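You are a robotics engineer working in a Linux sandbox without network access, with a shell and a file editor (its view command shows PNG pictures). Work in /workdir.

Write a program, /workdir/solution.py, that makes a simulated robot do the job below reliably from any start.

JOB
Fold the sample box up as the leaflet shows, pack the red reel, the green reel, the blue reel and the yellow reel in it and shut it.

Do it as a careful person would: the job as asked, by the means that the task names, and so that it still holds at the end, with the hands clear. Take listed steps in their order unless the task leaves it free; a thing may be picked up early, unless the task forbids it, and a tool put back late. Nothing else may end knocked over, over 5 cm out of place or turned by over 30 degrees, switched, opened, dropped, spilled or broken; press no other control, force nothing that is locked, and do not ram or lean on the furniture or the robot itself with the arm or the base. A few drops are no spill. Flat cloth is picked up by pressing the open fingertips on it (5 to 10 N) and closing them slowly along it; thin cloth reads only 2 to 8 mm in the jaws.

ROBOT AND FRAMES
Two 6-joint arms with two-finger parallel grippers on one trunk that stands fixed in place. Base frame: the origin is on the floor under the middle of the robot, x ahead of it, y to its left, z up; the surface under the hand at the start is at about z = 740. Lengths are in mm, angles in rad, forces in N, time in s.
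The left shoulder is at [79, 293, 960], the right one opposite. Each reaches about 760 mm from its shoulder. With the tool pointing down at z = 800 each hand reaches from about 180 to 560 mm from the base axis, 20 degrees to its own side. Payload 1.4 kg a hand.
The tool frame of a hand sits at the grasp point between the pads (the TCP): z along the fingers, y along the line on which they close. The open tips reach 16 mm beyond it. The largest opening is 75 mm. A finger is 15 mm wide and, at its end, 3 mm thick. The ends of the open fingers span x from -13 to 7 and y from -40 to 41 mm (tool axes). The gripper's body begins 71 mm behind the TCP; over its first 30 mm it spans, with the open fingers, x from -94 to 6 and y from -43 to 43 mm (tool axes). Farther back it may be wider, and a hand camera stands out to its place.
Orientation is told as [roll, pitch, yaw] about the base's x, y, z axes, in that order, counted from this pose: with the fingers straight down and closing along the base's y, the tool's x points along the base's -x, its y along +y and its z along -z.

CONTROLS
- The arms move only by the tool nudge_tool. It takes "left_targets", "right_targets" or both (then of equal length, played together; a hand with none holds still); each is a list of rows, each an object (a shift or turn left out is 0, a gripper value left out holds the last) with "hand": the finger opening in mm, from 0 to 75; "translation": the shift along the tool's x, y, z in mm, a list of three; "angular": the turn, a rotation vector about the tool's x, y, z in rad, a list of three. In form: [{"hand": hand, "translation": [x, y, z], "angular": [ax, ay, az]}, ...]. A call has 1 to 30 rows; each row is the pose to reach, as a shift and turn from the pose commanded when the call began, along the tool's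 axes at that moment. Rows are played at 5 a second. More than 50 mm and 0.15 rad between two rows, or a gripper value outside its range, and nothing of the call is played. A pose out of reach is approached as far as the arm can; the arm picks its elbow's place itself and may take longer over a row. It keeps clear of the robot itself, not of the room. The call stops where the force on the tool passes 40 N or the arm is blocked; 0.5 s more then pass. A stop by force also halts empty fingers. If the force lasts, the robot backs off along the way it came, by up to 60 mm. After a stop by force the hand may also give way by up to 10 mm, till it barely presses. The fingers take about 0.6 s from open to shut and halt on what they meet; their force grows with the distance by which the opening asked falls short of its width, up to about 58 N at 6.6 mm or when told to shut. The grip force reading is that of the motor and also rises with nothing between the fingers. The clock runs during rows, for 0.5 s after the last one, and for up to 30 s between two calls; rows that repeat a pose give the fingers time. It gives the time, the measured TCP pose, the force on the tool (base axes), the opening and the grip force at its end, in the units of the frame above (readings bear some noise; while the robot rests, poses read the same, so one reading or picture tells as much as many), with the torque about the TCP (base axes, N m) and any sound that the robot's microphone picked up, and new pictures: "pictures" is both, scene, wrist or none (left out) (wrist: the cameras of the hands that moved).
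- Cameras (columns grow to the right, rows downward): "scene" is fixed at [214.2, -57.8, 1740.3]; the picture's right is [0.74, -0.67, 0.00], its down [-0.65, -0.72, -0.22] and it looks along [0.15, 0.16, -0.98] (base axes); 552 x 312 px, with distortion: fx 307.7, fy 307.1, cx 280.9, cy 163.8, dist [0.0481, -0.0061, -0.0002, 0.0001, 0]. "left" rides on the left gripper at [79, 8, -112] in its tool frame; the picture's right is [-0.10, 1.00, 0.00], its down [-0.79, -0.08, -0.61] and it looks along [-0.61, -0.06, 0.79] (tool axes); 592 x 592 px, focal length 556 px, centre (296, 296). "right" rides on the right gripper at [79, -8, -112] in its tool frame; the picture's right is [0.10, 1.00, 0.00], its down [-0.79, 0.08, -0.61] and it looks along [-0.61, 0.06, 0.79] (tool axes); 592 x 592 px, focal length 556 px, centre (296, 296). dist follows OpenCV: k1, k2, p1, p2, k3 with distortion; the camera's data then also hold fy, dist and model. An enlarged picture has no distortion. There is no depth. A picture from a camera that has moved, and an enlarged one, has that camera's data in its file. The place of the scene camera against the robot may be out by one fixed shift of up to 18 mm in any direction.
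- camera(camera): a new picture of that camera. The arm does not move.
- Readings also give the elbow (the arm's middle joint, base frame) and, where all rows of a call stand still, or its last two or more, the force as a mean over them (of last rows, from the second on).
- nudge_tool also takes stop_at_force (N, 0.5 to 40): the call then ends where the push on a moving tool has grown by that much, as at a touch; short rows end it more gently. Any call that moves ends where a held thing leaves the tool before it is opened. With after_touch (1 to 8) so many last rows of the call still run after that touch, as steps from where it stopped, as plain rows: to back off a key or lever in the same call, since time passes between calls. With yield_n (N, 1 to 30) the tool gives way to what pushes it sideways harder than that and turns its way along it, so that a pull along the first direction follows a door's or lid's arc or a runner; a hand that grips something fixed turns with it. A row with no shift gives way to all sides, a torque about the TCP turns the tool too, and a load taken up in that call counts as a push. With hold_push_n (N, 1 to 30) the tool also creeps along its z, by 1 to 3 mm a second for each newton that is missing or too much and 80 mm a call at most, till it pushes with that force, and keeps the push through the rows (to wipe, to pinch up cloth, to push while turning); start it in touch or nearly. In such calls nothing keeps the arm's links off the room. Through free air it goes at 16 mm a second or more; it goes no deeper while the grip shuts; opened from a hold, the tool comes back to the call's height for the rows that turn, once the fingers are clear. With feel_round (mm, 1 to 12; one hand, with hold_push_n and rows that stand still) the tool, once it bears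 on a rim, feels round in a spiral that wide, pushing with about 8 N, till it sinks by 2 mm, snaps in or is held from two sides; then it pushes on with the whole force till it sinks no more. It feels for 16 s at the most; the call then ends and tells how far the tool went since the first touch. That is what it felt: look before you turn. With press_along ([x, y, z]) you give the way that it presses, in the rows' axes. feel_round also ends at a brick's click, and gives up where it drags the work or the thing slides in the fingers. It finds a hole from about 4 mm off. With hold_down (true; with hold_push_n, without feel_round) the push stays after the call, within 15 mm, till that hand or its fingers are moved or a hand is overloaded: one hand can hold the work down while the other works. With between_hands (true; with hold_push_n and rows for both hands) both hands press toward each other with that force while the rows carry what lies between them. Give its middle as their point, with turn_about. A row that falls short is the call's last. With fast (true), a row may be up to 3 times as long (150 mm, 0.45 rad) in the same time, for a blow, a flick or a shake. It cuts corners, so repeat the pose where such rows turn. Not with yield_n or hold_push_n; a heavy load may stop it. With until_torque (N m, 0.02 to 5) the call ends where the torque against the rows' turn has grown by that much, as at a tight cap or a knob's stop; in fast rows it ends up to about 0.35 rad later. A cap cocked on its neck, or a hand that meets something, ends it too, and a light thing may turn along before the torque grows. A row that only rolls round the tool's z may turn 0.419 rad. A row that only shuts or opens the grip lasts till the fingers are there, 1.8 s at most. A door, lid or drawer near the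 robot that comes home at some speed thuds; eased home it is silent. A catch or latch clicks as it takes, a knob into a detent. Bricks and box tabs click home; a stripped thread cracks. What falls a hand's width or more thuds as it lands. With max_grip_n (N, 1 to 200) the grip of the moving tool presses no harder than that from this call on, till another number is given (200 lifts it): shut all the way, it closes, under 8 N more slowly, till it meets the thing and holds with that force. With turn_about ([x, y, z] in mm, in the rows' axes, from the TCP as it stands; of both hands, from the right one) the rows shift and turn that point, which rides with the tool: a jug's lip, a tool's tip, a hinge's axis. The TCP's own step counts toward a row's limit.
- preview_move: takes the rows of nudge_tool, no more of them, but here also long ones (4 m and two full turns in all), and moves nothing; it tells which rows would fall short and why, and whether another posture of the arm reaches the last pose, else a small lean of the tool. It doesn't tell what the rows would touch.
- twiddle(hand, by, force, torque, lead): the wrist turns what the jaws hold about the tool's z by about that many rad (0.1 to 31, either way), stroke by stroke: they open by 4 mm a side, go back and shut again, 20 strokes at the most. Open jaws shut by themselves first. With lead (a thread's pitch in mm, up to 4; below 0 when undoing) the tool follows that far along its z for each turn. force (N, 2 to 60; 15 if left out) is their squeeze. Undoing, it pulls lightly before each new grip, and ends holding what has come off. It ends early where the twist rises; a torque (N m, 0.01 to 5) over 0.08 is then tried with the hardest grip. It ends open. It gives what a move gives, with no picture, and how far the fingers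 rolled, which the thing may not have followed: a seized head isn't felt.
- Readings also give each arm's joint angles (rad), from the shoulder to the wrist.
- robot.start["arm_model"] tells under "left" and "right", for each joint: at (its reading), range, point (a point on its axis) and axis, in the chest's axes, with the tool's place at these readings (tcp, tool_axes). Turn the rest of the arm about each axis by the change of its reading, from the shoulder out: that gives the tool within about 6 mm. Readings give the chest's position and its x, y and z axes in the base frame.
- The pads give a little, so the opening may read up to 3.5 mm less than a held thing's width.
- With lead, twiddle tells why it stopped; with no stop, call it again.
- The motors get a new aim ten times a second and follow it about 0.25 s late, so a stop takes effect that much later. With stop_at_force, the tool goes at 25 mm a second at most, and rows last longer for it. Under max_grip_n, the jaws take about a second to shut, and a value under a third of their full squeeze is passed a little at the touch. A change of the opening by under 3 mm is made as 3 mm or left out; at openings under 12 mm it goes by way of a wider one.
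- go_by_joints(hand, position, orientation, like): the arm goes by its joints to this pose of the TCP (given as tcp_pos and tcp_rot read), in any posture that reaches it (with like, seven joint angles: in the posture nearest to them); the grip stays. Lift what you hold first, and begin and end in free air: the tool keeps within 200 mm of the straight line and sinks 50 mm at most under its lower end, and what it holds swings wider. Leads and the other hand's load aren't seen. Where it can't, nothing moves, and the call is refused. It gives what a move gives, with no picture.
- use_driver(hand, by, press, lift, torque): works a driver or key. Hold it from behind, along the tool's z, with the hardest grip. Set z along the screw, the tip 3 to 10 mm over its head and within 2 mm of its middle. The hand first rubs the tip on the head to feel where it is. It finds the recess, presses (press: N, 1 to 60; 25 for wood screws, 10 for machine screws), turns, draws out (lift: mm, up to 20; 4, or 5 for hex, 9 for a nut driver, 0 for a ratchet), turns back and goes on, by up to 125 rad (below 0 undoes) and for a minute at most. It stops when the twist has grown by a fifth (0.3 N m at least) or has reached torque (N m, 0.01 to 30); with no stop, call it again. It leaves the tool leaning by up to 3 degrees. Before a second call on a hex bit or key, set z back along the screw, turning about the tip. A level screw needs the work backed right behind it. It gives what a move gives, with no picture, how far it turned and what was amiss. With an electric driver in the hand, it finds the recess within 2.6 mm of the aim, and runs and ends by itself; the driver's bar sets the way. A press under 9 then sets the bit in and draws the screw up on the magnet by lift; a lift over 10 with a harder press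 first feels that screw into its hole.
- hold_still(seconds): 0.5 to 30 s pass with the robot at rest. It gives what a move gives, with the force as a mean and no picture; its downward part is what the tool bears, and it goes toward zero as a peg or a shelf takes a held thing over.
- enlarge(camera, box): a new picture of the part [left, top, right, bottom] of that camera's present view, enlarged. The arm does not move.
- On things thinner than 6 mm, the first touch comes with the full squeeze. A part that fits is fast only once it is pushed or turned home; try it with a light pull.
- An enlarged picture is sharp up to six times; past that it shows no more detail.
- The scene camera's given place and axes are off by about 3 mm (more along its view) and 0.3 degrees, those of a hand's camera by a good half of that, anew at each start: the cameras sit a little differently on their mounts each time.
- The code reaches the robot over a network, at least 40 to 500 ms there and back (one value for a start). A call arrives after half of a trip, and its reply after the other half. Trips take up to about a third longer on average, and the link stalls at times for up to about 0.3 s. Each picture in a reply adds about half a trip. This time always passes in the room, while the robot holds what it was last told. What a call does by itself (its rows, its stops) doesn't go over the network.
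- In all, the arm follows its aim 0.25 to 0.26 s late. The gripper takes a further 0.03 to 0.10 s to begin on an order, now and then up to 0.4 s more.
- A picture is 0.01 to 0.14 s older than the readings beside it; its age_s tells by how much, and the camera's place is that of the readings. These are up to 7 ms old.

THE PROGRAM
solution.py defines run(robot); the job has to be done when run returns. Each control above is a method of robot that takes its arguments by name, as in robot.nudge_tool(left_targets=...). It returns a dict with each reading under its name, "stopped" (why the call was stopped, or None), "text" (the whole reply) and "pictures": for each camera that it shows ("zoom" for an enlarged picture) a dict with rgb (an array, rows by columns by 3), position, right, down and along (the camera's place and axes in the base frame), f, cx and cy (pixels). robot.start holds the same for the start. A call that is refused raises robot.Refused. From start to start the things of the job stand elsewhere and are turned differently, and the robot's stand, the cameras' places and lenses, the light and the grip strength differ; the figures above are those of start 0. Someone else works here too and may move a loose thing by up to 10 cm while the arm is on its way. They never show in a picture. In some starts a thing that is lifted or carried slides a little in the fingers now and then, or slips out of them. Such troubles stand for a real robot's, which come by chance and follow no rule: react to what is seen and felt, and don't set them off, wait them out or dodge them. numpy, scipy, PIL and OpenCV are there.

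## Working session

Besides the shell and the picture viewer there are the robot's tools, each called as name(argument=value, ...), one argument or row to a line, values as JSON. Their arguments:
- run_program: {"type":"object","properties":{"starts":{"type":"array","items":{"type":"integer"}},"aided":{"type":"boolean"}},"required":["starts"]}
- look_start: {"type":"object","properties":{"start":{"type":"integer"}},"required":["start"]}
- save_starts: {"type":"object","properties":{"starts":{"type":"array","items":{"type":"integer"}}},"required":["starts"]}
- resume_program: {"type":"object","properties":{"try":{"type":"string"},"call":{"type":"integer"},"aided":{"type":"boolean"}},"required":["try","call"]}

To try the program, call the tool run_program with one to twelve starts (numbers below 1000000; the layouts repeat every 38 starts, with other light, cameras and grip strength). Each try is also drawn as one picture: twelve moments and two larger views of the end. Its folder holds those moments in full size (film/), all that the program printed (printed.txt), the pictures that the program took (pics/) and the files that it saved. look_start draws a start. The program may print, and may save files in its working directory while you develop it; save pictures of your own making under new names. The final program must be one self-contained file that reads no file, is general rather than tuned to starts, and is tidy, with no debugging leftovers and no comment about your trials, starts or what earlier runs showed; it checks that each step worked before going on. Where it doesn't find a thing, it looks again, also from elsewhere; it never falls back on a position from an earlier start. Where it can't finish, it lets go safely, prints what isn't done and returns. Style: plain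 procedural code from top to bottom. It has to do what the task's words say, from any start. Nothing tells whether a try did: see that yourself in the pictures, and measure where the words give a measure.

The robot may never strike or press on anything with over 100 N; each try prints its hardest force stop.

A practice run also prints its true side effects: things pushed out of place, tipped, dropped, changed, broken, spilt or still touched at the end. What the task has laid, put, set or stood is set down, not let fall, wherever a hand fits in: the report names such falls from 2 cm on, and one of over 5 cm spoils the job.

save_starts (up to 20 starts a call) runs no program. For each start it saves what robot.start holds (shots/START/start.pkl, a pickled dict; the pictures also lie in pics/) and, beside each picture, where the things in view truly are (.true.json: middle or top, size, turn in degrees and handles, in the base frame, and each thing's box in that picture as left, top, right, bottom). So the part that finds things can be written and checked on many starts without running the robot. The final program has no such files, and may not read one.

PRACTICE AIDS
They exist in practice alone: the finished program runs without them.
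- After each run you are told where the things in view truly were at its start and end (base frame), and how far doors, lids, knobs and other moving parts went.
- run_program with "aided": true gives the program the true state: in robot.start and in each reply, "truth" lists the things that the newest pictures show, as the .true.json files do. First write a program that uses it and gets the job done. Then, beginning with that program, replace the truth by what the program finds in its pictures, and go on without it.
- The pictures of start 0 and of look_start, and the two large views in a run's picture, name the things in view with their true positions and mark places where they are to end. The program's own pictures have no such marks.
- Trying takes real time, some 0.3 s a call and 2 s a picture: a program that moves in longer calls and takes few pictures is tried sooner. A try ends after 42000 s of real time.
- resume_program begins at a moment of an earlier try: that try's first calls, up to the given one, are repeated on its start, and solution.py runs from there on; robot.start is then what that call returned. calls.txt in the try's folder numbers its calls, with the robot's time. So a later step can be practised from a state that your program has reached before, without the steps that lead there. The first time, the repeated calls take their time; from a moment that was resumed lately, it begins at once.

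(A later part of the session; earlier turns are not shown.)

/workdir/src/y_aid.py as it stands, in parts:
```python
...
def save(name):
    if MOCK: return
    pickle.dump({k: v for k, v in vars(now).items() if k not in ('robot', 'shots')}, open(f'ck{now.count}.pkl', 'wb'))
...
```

run_program(
  starts=[32,33,34,35,36,37],
)

```text
start 32: the program ran to its end; ended at 2082 s after 771 calls; force stops 0; side effects: none; picture: runs/156_start32/film.png
truly, at the start (base frame, mm): sample box middle [355.0, -73.0, 741.0], turned -108.0 degrees; reel middle [399.0, 270.0, 754.0], turned -132.0 degrees; sample box inside top [357.0, -74.0, 743.0], turned -108.0 degrees; reel middle [466.0, 210.0, 754.0], turned -132.0 degrees; reel middle [311.0, -329.0, 754.0], turned -84.0 degrees; reel middle [400.0, -318.0, 754.0], turned -84.0 degrees; sample box right side middle [322.0, -174.0, 741.0], turned to -0.0 degrees (shut 90.0, open 0.0); sample box right back ear middle [412.0, -204.0, 741.0], turned to 0.0 degrees (shut 90.0, open 0.0); second sample tray middle [356.0, -324.0, 746.0], turned -84.0 degrees; sample box right front ear middle [229.0, -143.0, 741.0], turned to -0.0 degrees (shut 90.0, open 0.0); sample box back wall middle [446.0, -104.0, 741.0], turned to -0.0 degrees (shut 90.0, open 0.0); sample box right lid wing middle [505.0, -223.0, 741.0], turned to 0.0 degrees (shut 90.0, open 0.0); sample box left front ear middle [296.0, 58.0, 741.0], turned to -0.0 degrees (shut 90.0, open 0.0); sample box front wall middle [264.0, -43.0, 741.0], turned to -0.0 degrees (shut 90.0, open 0.0); sample box wall top middle [238.0, -34.0, 741.0], turned to -0.0 degrees (shut 90.0, open 0.0); sample box inner wall middle [213.0, -26.0, 741.0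], turned to 0.0 degrees (shut 90.0, open 0.0)
truly, at the end (base frame, mm): sample box middle [368.0, 4.0, 741.0], turned -90.0 degrees; second sample tray middle [356.0, -324.0, 746.0], turned -84.0 degrees; first sample tray middle [433.0, 240.0, 746.0], turned -132.0 degrees; sample box left side middle [368.0, 85.0, 766.0], turned to 90.2 degrees (shut 90.0, open 0.0); sample box left lid wing middle [372.0, 81.0, 773.0], turned to 90.6 degrees (shut 90.0, open 0.0); sample box left front ear middle [300.0, 56.0, 765.0], turned to 89.6 degrees (shut 90.0, open 0.0); sample box right side middle [368.0, -78.0, 766.0], turned to 89.8 degrees (shut 90.0, open 0.0); sample box wall top middle [300.0, 4.0, 790.0], turned to 87.1 degrees (shut 90.0, open 0.0); sample box lid flap middle [308.0, 4.0, 773.0], turned to 88.1 degrees (shut 90.0, open 0.0); sample box front wall middle [296.0, 4.0, 766.0], turned to 89.4 degrees (shut 90.0, open 0.0); sample box inner wall middle [303.0, 4.0, 766.0], turned to 92.1 degrees (shut 90.0, open 0.0); sample box lid middle [375.0, 4.0, 791.0], turned to 91.3 degrees (shut 90.0, open 0.0); sample box back wall middle [441.0, 4.0, 766.0], turned to 87.3 degrees (shut 90.0, open 0.0)
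truly, parts that move: sample box right side turns from 90 (shut) to 0 (open) degrees: -0 at the start, -0 to 147.1 on the way, 89.8 at the end; sample box right back ear turns from 90 (shut) to 0 (open) degrees: 0 at the start, -28.3 to 172 on the way, 89.4 at the end; sample box right front ear turns from 90 (shut) to 0 (open) degrees: -0 at the start, -28.3 to 172 on the way, 89.6 at the end; sample box back wall turns from 90 (shut) to 0 (open) degrees: -0 at the start, -0.9 to 90.5 on the way, 87.3 at the end; sample box right lid wing turns from 90 (shut) to 0 (open) degrees: 0 at the start, 0 to 160 on the way, 91.8 at the end; sample box left front ear turns from 90 (shut) to 0 (open) degrees: -0 at the start, -27.6 to 172 on the way, 89.6 at the end; sample box front wall turns from 90 (shut) to 0 (open) degrees: -0 at the start, -0 to 90.7 on the way, 89.4 at the end; sample box wall top turns from 90 (shut) to 0 (open) degrees: -0 at the start, -0 to 97.9 on the way, 87.1 at the end
The box is folded, packed and shut.

start 33: the program ran to its end; ended at 1855 s after 770 calls; force stops 0; side effects: none; picture: runs/156_start33/film.png
truly, at the start (base frame, mm): sample box middle [326.0, -67.0, 741.0], turned -61.0 degrees; reel middle [302.0, 215.0, 754.0], turned 0.0 degrees; sample box inside top [327.0, -66.0, 743.0], turned -61.0 degrees; reel middle [302.0, 305.0, 754.0], turned 0.0 degrees; reel middle [441.0, -293.0, 754.0], turned 125.0 degrees; reel middle [368.0, -345.0, 754.0], turned 125.0 degrees; sample box left side middle [275.0, 26.0, 741.0], turned to -0.0 degrees (shut 90.0, open 0.0); second sample tray middle [405.0, -319.0, 746.0], turned 125.0 degrees; sample box left back ear middle [359.0, 72.0, 741.0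], turned to 0.0 degrees (shut 90.0, open 0.0); sample box right front ear middle [291.0, -206.0, 741.0], turned to -0.0 degrees (shut 90.0, open 0.0); sample box right side middle [377.0, -159.0, 741.0], turned to -0.0 degrees (shut 90.0, open 0.0); sample box left front ear middle [190.0, -21.0, 741.0], turned to -0.0 degrees (shut 90.0, open 0.0); sample box back wall middle [410.0, -21.0, 741.0], turned to -0.0 degrees (shut 90.0, open 0.0); sample box left lid wing middle [446.0, 108.0, 741.0], turned to 0.0 degrees (shut 90.0, open 0.0); sample box right back ear middle [460.0, -113.0, 741.0], turned to 0.0 degrees (shut 90.0, open 0.0); sample box front wall middle [242.0, -113.0, 741.0], turned to -0.0 degrees (shut 90.0, open 0.0)
truly, at the end (base frame, mm): sample box middle [382.0, -4.0, 741.0], turned -91.0 degrees; reel middle [366.0, 30.0, 753.0], turned -24.0 degrees; first sample tray middle [302.0, 260.0, 746.0], turned 1.0 degrees; second sample tray middle [405.0, -319.0, 746.0], turned 125.0 degrees; sample box left side middle [383.0, 77.0, 766.0], turned to 90.0 degrees (shut 90.0, open 0.0); sample box left lid wing middle [387.0, 72.0, 773.0], turned to 90.3 degrees (shut 90.0, open 0.0); sample box right side middle [381.0, -86.0, 766.0], turned to 89.0 degrees (shut 90.0, open 0.0); sample box left front ear middle [314.0, 49.0, 766.0], turned to 89.6 degrees (shut 90.0, open 0.0); sample box wall top middle [313.0, -3.0, 790.0], turned to 86.2 degrees (shut 90.0, open 0.0); sample box lid flap middle [322.0, -4.0, 774.0], turned to 88.3 degrees (shut 90.0, open 0.0); sample box front wall middle [310.0, -3.0, 766.0], turned to 89.4 degrees (shut 90.0, open 0.0); sample box inner wall middle [317.0, -3.0, 766.0], turned to 92.9 degrees (shut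 90.0, open 0.0); sample box lid middle [389.0, -4.0, 791.0], turned to 91.1 degrees (shut 90.0, open 0.0); sample box back wall middle [455.0, -5.0, 766.0], turned to 87.2 degrees (shut 90.0, open 0.0)
truly, parts that move: sample box left side turns from 90 (shut) to 0 (open) degrees: -0 at the start, -0 to 145.5 on the way, 90 at the end; sample box left back ear turns from 90 (shut) to 0 (open) degrees: 0 at the start, -25.4 to 172 on the way, 89.4 at the end; sample box right front ear turns from 90 (shut) to 0 (open) degrees: -0 at the start, -26.8 to 172 on the way, 89.6 at the end; sample box right side turns from 90 (shut) to 0 (open) degrees: -0 at the start, -0 to 146.1 on the way, 89 at the end; sample box left front ear turns from 90 (shut) to 0 (open) degrees: -0 at the start, -25.5 to 172 on the way, 89.6 at the end; sample box back wall turns from 90 (shut) to 0 (open) degrees: -0 at the start, -0.7 to 90.6 on the way, 87.2 at the end; sample box left lid wing turns from 90 (shut) to 0 (open) degrees: 0 at the start, 0 to 159.2 on the way, 90.3 at the end; sample box right back ear turns from 90 (shut) to 0 (open) degrees: 0 at the start, -26.8 to 172 on the way, 89.4 at the end
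Trying to pack the green reel: a move was stopped in row 15 (left hand): the held thing left the tool; the commanded pose is now the measured one.
The box is folded, packed and shut.

start 34: the program ran to its end; ended at 2288 s after 870 calls; force stops 0; side effects: none; picture: runs/156_start34/film.png
truly, at the start (base frame, mm): sample box middle [299.0, 148.0, 741.0], turned -87.0 degrees; reel middle [412.0, 493.0, 754.0], turned 164.0 degrees; sample box inside top [301.0, 148.0, 743.0], turned -87.0 degrees; reel middle [387.0, 407.0, 754.0], turned 164.0 degrees; reel middle [448.0, -146.0, 754.0], turned 113.0 degrees; reel middle [365.0, -181.0, 754.0], turned 113.0 degrees; sample box right side middle [304.0, 42.0, 741.0], turned to -0.0 degrees (shut 90.0, open 0.0); sample box right front ear middle [207.0, 38.0, 741.0], turned to -0.0 degrees (shut 90.0, open 0.0); sample box right back ear middle [399.0, 47.0, 741.0], turned to 0.0 degrees (shut 90.0, open 0.0); sample box front wall middle [203.0, 143.0, 741.0], turned to -0.0 degrees (shut 90.0, open 0.0); sample box wall top middle [176.0, 142.0, 741.0], turned to -0.0 degrees (shut 90.0, open 0.0); sample box inner wall middle [149.0, 141.0, 741.0], turned to 0.0 degrees (shut 90.0, open 0.0); sample box back wall middle [395.0, 153.0, 741.0], turned to -0.0 degrees (shut 90.0, open 0.0); second sample tray middle [406.0, -163.0, 746.0], turned 113.0 degrees; sample box right lid wing middle [492.0, 62.0, 741.0], turned to 0.0 degrees (shut 90.0, open 0.0); first sample tray middle [400.0, 450.0, 746.0], turned 164.0 degrees
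truly, at the end (base frame, mm): sample box middle [374.0, 43.0, 741.0], turned -90.0 degrees; sample box inside top [376.0, 43.0, 743.0], turned -90.0 degrees; reel middle [356.0, 76.0, 753.0], turned -174.0 degrees; sample box left front ear middle [305.0, 95.0, 766.0], turned to 89.6 degrees (shut 90.0, open 0.0); sample box left side middle [374.0, 125.0, 766.0], turned to 89.8 degrees (shut 90.0, open 0.0); sample box left lid wing middle [378.0, 120.0, 771.0], turned to 90.7 degrees (shut 90.0, open 0.0); first sample tray middle [400.0, 450.0, 746.0], turned 164.0 degrees; second sample tray middle [406.0, -163.0, 746.0], turned 113.0 degrees; sample box wall top middle [305.0, 43.0, 790.0], turned to 87.3 degrees (shut 90.0, open 0.0); sample box lid flap middle [314.0, 43.0, 770.0], turned to 86.9 degrees (shut 90.0, open 0.0); sample box front wall middle [302.0, 43.0, 766.0], turned to 89.4 degrees (shut 90.0, open 0.0); sample box inner wall middle [309.0, 43.0, 766.0], turned to 91.9 degrees (shut 90.0, open 0.0); sample box lid middle [381.0, 43.0, 789.0], turned to 92.7 degrees (shut 90.0, open 0.0); sample box right side middle [374.0, -39.0, 766.0], turned to 89.2 degrees (shut 90.0, open 0.0); sample box back wall middle [447.0, 44.0, 766.0], turned to 87.4 degrees (shut 90.0, open 0.0)
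truly, parts that move: sample box right side turns from 90 (shut) to 0 (open) degrees: -0 at the start, -0 to 144.2 on the way, 89.2 at the end; sample box right front ear turns from 90 (shut) to 0 (open) degrees: -0 at the start, -21.6 to 172 on the way, 89.6 at the end; sample box right back ear turns from 90 (shut) to 0 (open) degrees: 0 at the start, -21.6 to 172 on the way, 89.4 at the end; sample box front wall turns from 90 (shut) to 0 (open) degrees: -0 at the start, -0 to 90.7 on the way, 89.4 at the end; sample box wall top turns from 90 (shut) to 0 (open) degrees: -0 at the start, -0 to 97.6 on the way, 87.3 at the end; sample box inner wall turns from 90 (shut) to 0 (open) degrees: 0 at the start, 0 to 110.4 on the way, 91.9 at the end; sample box back wall turns from 90 (shut) to 0 (open) degrees: -0 at the start, -1 to 90.5 on the way, 87.4 at the end; sample box right lid wing turns from 90 (shut) to 0 (open) degrees: 0 at the start, 0 to 163.9 on the way, 93.8 at the end
The box is folded, packed and shut.

start 35: the program ran to its end; ended at 2267 s after 838 calls; force stops 0; side effects: none; picture: runs/156_start35/film.png
truly, at the start (base frame, mm): sample box middle [427.0, -75.0, 741.0], turned -92.0 degrees; reel middle [547.0, 157.0, 754.0], turned -6.0 degrees; sample box inside top [429.0, -75.0, 743.0], turned -92.0 degrees; reel middle [557.0, 247.0, 754.0], turned -6.0 degrees; reel middle [352.0, -333.0, 754.0], turned -90.0 degrees; reel middle [442.0, -333.0, 754.0], turned -90.0 degrees; sample box right front ear middle [327.0, -178.0, 741.0], turned to -0.0 degrees (shut 90.0, open 0.0); sample box right side middle [424.0, -181.0, 741.0], turned to -0.0 degrees (shut 90.0, open 0.0); second sample tray middle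 [397.0, -333.0, 746.0], turned -90.0 degrees; sample box front wall middle [331.0, -73.0, 741.0], turned to -0.0 degrees (shut 90.0, open 0.0); sample box wall top middle [304.0, -72.0, 741.0], turned to -0.0 degrees (shut 90.0, open 0.0); sample box inner wall middle [277.0, -71.0, 741.0], turned to 0.0 degrees (shut 90.0, open 0.0); sample box right back ear middle [519.0, -183.0, 741.0], turned to 0.0 degrees (shut 90.0, open 0.0); sample box back wall middle [523.0, -78.0, 741.0], turned to -0.0 degrees (shut 90.0, open 0.0); sample box left front ear middle [333.0, 33.0, 741.0], turned to -0.0 degrees (shut 90.0, open 0.0); sample box left side middle [430.0, 30.0, 741.0], turned to -0.0 degrees (shut 90.0, open 0.0)
truly, at the end (base frame, mm): sample box middle [372.0, 0.0, 741.0], turned -90.0 degrees; sample box inside top [374.0, 0.0, 743.0], turned -90.0 degrees; second sample tray middle [397.0, -333.0, 746.0], turned -90.0 degrees; sample box left side middle [372.0, 81.0, 766.0], turned to 89.5 degrees (shut 90.0, open 0.0); sample box left front ear middle [303.0, 52.0, 766.0], turned to 89.6 degrees (shut 90.0, open 0.0); sample box left lid wing middle [376.0, 76.0, 772.0], turned to 91.9 degrees (shut 90.0, open 0.0); sample box right side middle [372.0, -82.0, 766.0], turned to 90.2 degrees (shut 90.0, open 0.0); sample box wall top middle [303.0, 0.0, 790.0], turned to 86.8 degrees (shut 90.0, open 0.0); sample box lid flap middle [312.0, 0.0, 772.0], turned to 87.6 degrees (shut 90.0, open 0.0); sample box front wall middle [300.0, 0.0, 766.0], turned to 89.4 degrees (shut 90.0, open 0.0); sample box inner wall middle [307.0, 0.0, 766.0], turned to 92.3 degrees (shut 90.0, open 0.0); sample box lid middle [379.0, 0.0, 790.0], turned to 92.0 degrees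 (shut 90.0, open 0.0); first sample tray middle [552.0, 202.0, 746.0], turned -6.0 degrees; sample box back wall middle [445.0, 0.0, 766.0], turned to 87.3 degrees (shut 90.0, open 0.0)
truly, parts that move: sample box right front ear turns from 90 (shut) to 0 (open) degrees: -0 at the start, -29.2 to 172 on the way, 89.6 at the end; sample box right side turns from 90 (shut) to 0 (open) degrees: -0 at the start, -0 to 147.2 on the way, 90.2 at the end; sample box front wall turns from 90 (shut) to 0 (open) degrees: -0 at the start, -0 to 90.8 on the way, 89.4 at the end; sample box wall top turns from 90 (shut) to 0 (open) degrees: -0 at the start, -0 to 97.5 on the way, 86.8 at the end; sample box inner wall turns from 90 (shut) to 0 (open) degrees: 0 at the start, 0 to 110.1 on the way, 92.3 at the end; sample box right back ear turns from 90 (shut) to 0 (open) degrees: 0 at the start, -29.1 to 172 on the way, 89.5 at the end; sample box back wall turns from 90 (shut) to 0 (open) degrees: -0 at the start, -1 to 90.6 on the way, 87.3 at the end; sample box left front ear turns from 90 (shut) to 0 (open) degrees: -0 at the start, -25.7 to 172 on the way, 89.6 at the end
Trying to pack the blue reel: a move was stopped in row 6 (right hand): the held thing left the tool; the commanded pose is now the measured one.
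Trying to pack the yellow reel: a move was stopped in row 5 (right hand): the held thing left the tool; the commanded pose is now the measured one.
The box is folded, packed and shut.

start 36: the program ran to its end; ended at 2019 s after 777 calls; force stops 0; side effects: none; picture: runs/156_start36/film.png
truly, at the start (base frame, mm): sample box middle [439.0, 94.0, 741.0], turned -96.0 degrees; reel middle [447.0, 457.0, 754.0], turned -148.0 degrees; sample box inside top [441.0, 93.0, 743.0], turned -96.0 degrees; reel middle [494.0, 380.0, 754.0], turned -148.0 degrees; reel middle [524.0, -192.0, 754.0], turned -152.0 degrees; reel middle [566.0, -272.0, 754.0], turned -152.0 degrees; sample box left front ear middle [354.0, 209.0, 741.0], turned to -0.0 degrees (shut 90.0, open 0.0); sample box wall top middle [317.0, 107.0, 741.0], turned to -0.0 degrees (shut 90.0, open 0.0); sample box front wall middle [344.0, 104.0, 741.0], turned to -0.0 degrees (shut 90.0, open 0.0); sample box left side middle [451.0, 199.0, 741.0], turned to -0.0 degrees (shut 90.0, open 0.0); sample box inner wall middle [290.0, 110.0, 741.0], turned to 0.0 degrees (shut 90.0, open 0.0); sample box left back ear middle [545.0, 188.0, 741.0], turned to 0.0 degrees (shut 90.0, open 0.0); sample box right front ear middle [330.0, 0.0, 741.0], turned to -0.0 degrees (shut 90.0, open 0.0); sample box back wall middle [534.0, 83.0, 741.0], turned to -0.0 degrees (shut 90.0, open 0.0); first sample tray middle [471.0, 418.0, 746.0], turned -148.0 degrees; sample box right side middle [427.0, -11.0, 741.0], turned to -0.0 degrees (shut 90.0, open 0.0)
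truly, at the end (base frame, mm): sample box middle [381.0, 0.0, 741.0], turned -88.0 degrees; sample box inside top [383.0, 0.0, 743.0], turned -88.0 degrees; sample box left side middle [378.0, 81.0, 766.0], turned to 90.0 degrees (shut 90.0, open 0.0); sample box left lid wing middle [382.0, 77.0, 773.0], turned to 90.2 degrees (shut 90.0, open 0.0); sample box left front ear middle [311.0, 50.0, 766.0], turned to 89.6 degrees (shut 90.0, open 0.0); sample box right side middle [384.0, -82.0, 766.0], turned to 89.1 degrees (shut 90.0, open 0.0); first sample tray middle [470.0, 418.0, 746.0], turned -148.0 degrees; sample box wall top middle [313.0, -3.0, 790.0], turned to 84.7 degrees (shut 90.0, open 0.0); sample box lid flap middle [321.0, -2.0, 772.0], turned to 87.8 degrees (shut 90.0, open 0.0); sample box front wall middle [309.0, -3.0, 766.0], turned to 89.4 degrees (shut 90.0, open 0.0); sample box inner wall middle [316.0, -3.0, 766.0], turned to 94.4 degrees (shut 90.0, open 0.0); sample box lid middle [388.0, 0.0, 791.0], turned to 91.6 degrees (shut 90.0, open 0.0); second sample tray middle [545.0, -232.0, 746.0], turned -152.0 degrees; sample box back wall middle [454.0, 2.0, 766.0], turned to 87.3 degrees (shut 90.0, open 0.0)
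truly, parts that move: sample box left front ear turns from 90 (shut) to 0 (open) degrees: -0 at the start, -24.1 to 172 on the way, 89.6 at the end; sample box wall top turns from 90 (shut) to 0 (open) degrees: -0 at the start, -0 to 97.9 on the way, 84.7 at the end; sample box front wall turns from 90 (shut) to 0 (open) degrees: -0 at the start, -0 to 90.8 on the way, 89.4 at the end; sample box left side turns from 90 (shut) to 0 (open) degrees: -0 at the start, -0 to 145.1 on the way, 90 at the end; sample box inner wall turns from 90 (shut) to 0 (open) degrees: 0 at the start, 0 to 107.7 on the way, 94.4 at the end; sample box left back ear turns from 90 (shut) to 0 (open) degrees: 0 at the start, -24.1 to 172 on the way, 89.4 at the end; sample box right front ear turns from 90 (shut) to 0 (open) degrees: -0 at the start, -27 to 172 on the way, 89.6 at the end; sample box back wall turns from 90 (shut) to 0 (open) degrees: -0 at the start, -1.1 to 90.5 on the way, 87.3 at the end
The box is folded, packed and shut.

start 37: the program ran to its end; ended at 1793 s after 750 calls; force stops 0; side effects: none; picture: runs/156_start37/film.png
truly, at the start (base frame, mm): sample box middle [413.0, 23.0, 741.0], turned -70.0 degrees; reel middle [444.0, 364.0, 754.0], turned 80.0 degrees; sample box inside top [415.0, 24.0, 743.0], turned -70.0 degrees; reel middle [355.0, 379.0, 754.0], turned 80.0 degrees; reel middle [317.0, -228.0, 754.0], turned -166.0 degrees; reel middle [339.0, -316.0, 754.0], turned -166.0 degrees; sample box left front ear middle [286.0, 89.0, 741.0], turned to -0.0 degrees (shut 90.0, open 0.0); sample box left side middle [377.0, 123.0, 741.0], turned to -0.0 degrees (shut 90.0, open 0.0); sample box inner wall middle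 [272.0, -28.0, 741.0], turned to 0.0 degrees (shut 90.0, open 0.0); sample box wall top middle [297.0, -19.0, 741.0], turned to -0.0 degrees (shut 90.0, open 0.0); sample box front wall middle [323.0, -9.0, 741.0], turned to -0.0 degrees (shut 90.0, open 0.0); sample box right front ear middle [357.0, -109.0, 741.0], turned to -0.0 degrees (shut 90.0, open 0.0); sample box left back ear middle [467.0, 155.0, 741.0], turned to 0.0 degrees (shut 90.0, open 0.0); sample box right side middle [449.0, -76.0, 741.0], turned to -0.0 degrees (shut 90.0, open 0.0); sample box back wall middle [503.0, 56.0, 741.0], turned to -0.0 degrees (shut 90.0, open 0.0); second sample tray middle [328.0, -272.0, 746.0], turned -166.0 degrees
truly, at the end (base frame, mm): sample box middle [362.0, 8.0, 741.0], turned -89.0 degrees; sample box inside top [363.0, 8.0, 743.0], turned -89.0 degrees; second sample tray middle [328.0, -272.0, 746.0], turned -166.0 degrees; first sample tray middle [400.0, 371.0, 746.0], turned 80.0 degrees; sample box left side middle [360.0, 89.0, 766.0], turned to 89.9 degrees (shut 90.0, open 0.0); sample box left lid wing middle [364.0, 85.0, 773.0], turned to 90.3 degrees (shut 90.0, open 0.0); sample box left front ear middle [292.0, 58.0, 766.0], turned to 89.6 degrees (shut 90.0, open 0.0); sample box right side middle [364.0, -74.0, 766.0], turned to 90.2 degrees (shut 90.0, open 0.0); sample box wall top middle [293.0, 6.0, 790.0], turned to 87.4 degrees (shut 90.0, open 0.0); sample box lid flap middle [302.0, 6.0, 772.0], turned to 87.8 degrees (shut 90.0, open 0.0); sample box front wall middle [290.0, 6.0, 766.0], turned to 89.4 degrees (shut 90.0, open 0.0); sample box inner wall middle [297.0, 6.0, 766.0], turned to 91.8 degrees (shut 90.0, open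 0.0); sample box lid middle [369.0, 8.0, 791.0], turned to 91.6 degrees (shut 90.0, open 0.0); sample box back wall middle [435.0, 9.0, 766.0], turned to 87.3 degrees (shut 90.0, open 0.0)
truly, parts that move: sample box left front ear turns from 90 (shut) to 0 (open) degrees: -0 at the start, -27.9 to 172 on the way, 89.6 at the end; sample box left side turns from 90 (shut) to 0 (open) degrees: -0 at the start, -0 to 146.9 on the way, 89.9 at the end; sample box inner wall turns from 90 (shut) to 0 (open) degrees: 0 at the start, 0 to 111 on the way, 91.8 at the end; sample box wall top turns from 90 (shut) to 0 (open) degrees: -0 at the start, -0 to 98.1 on the way, 87.4 at the end; sample box front wall turns from 90 (shut) to 0 (open) degrees: -0 at the start, -0 to 90.7 on the way, 89.4 at the end; sample box right front ear turns from 90 (shut) to 0 (open) degrees: -0 at the start, -27.1 to 172 on the way, 89.6 at the end; sample box left back ear turns from 90 (shut) to 0 (open) degrees: 0 at the start, -27.9 to 172 on the way, 89.4 at the end; sample box right side turns from 90 (shut) to 0 (open) degrees: -0 at the start, -0 to 146.2 on the way, 90.2 at the end
The box is folded, packed and shut.
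```

```bash
cd /workdir; cat > /tmp/chk.py <<'P'
import sys,glob
from PIL import Image, ImageDraw
runs=sys.argv[1:]
W=Image.new('RGB',(300*len(runs),600))
for i,r in enumerate(runs):
    fs=sorted(glob.glob(f'runs/{r}/pics/*_left.png'),key=lambda f:int(f.split('/')[-1].split('_')[0]))
    n=[int(f.split('/')[-1].split('_')[0]) for f in fs]
    k=max(j for j in range(len(n)-1) if n[j+1]-n[j]>55)
    for row,f in enumerate((fs[k],fs[-1])):
        m=Image.open(f).convert('RGB').resize((300,300),Image.LANCZOS); ImageDraw.Draw(m).text((4,4),r+' '+f.split('/')[-1],fill='white'); W.paste(m,(300*i,300*row))
W.save('/tmp/m.png')
P
python3 /tmp/chk.py 156_start32 156_start33 156_start34 156_start35 156_start36 156_start37
```

```text
(no output)
```

View /tmp/m.png

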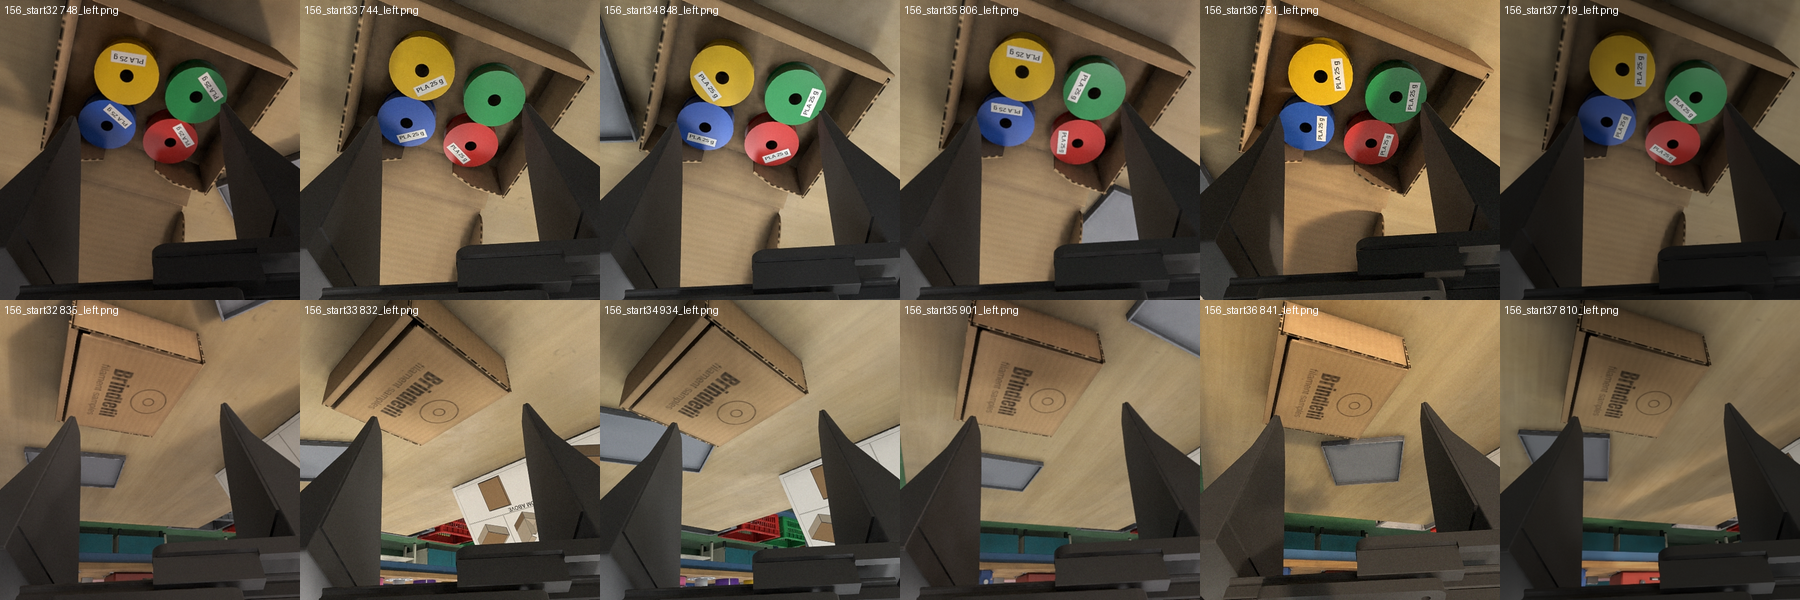

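View /workdir/runs/156_start35/film.png

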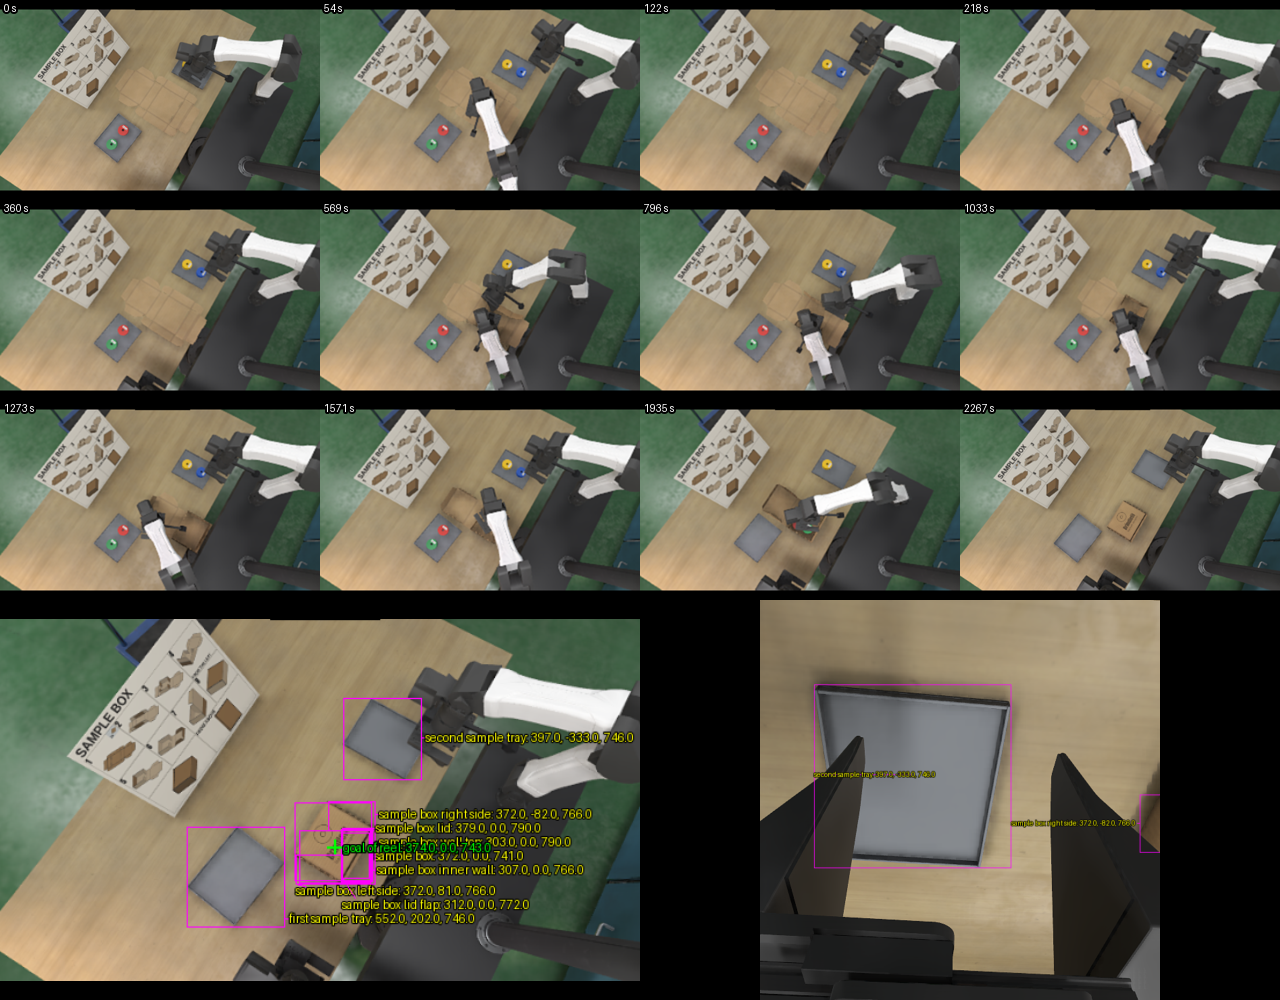

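```bash
cd /workdir; ls runs | sed 's/.*start//' | sort -n | uniq | tr '\n' ' '; cmp solution.py dev/final_v3.py && echo same; for n in 1016 1011 1026 1033 1038 1029; do echo -n "$n:$((n%38)) "; done
```

```text
0 1 2 3 4 5 6 7 8 9 10 11 12 13 14 15 16 18 19 20 21 22 23 24 25 26 27 28 29 30 31 32 33 34 35 36 37 38 41 43 45 49 55 61 99 same
1016:28 1011:23 1026:0 1033:7 1038:12 1029:3 
```

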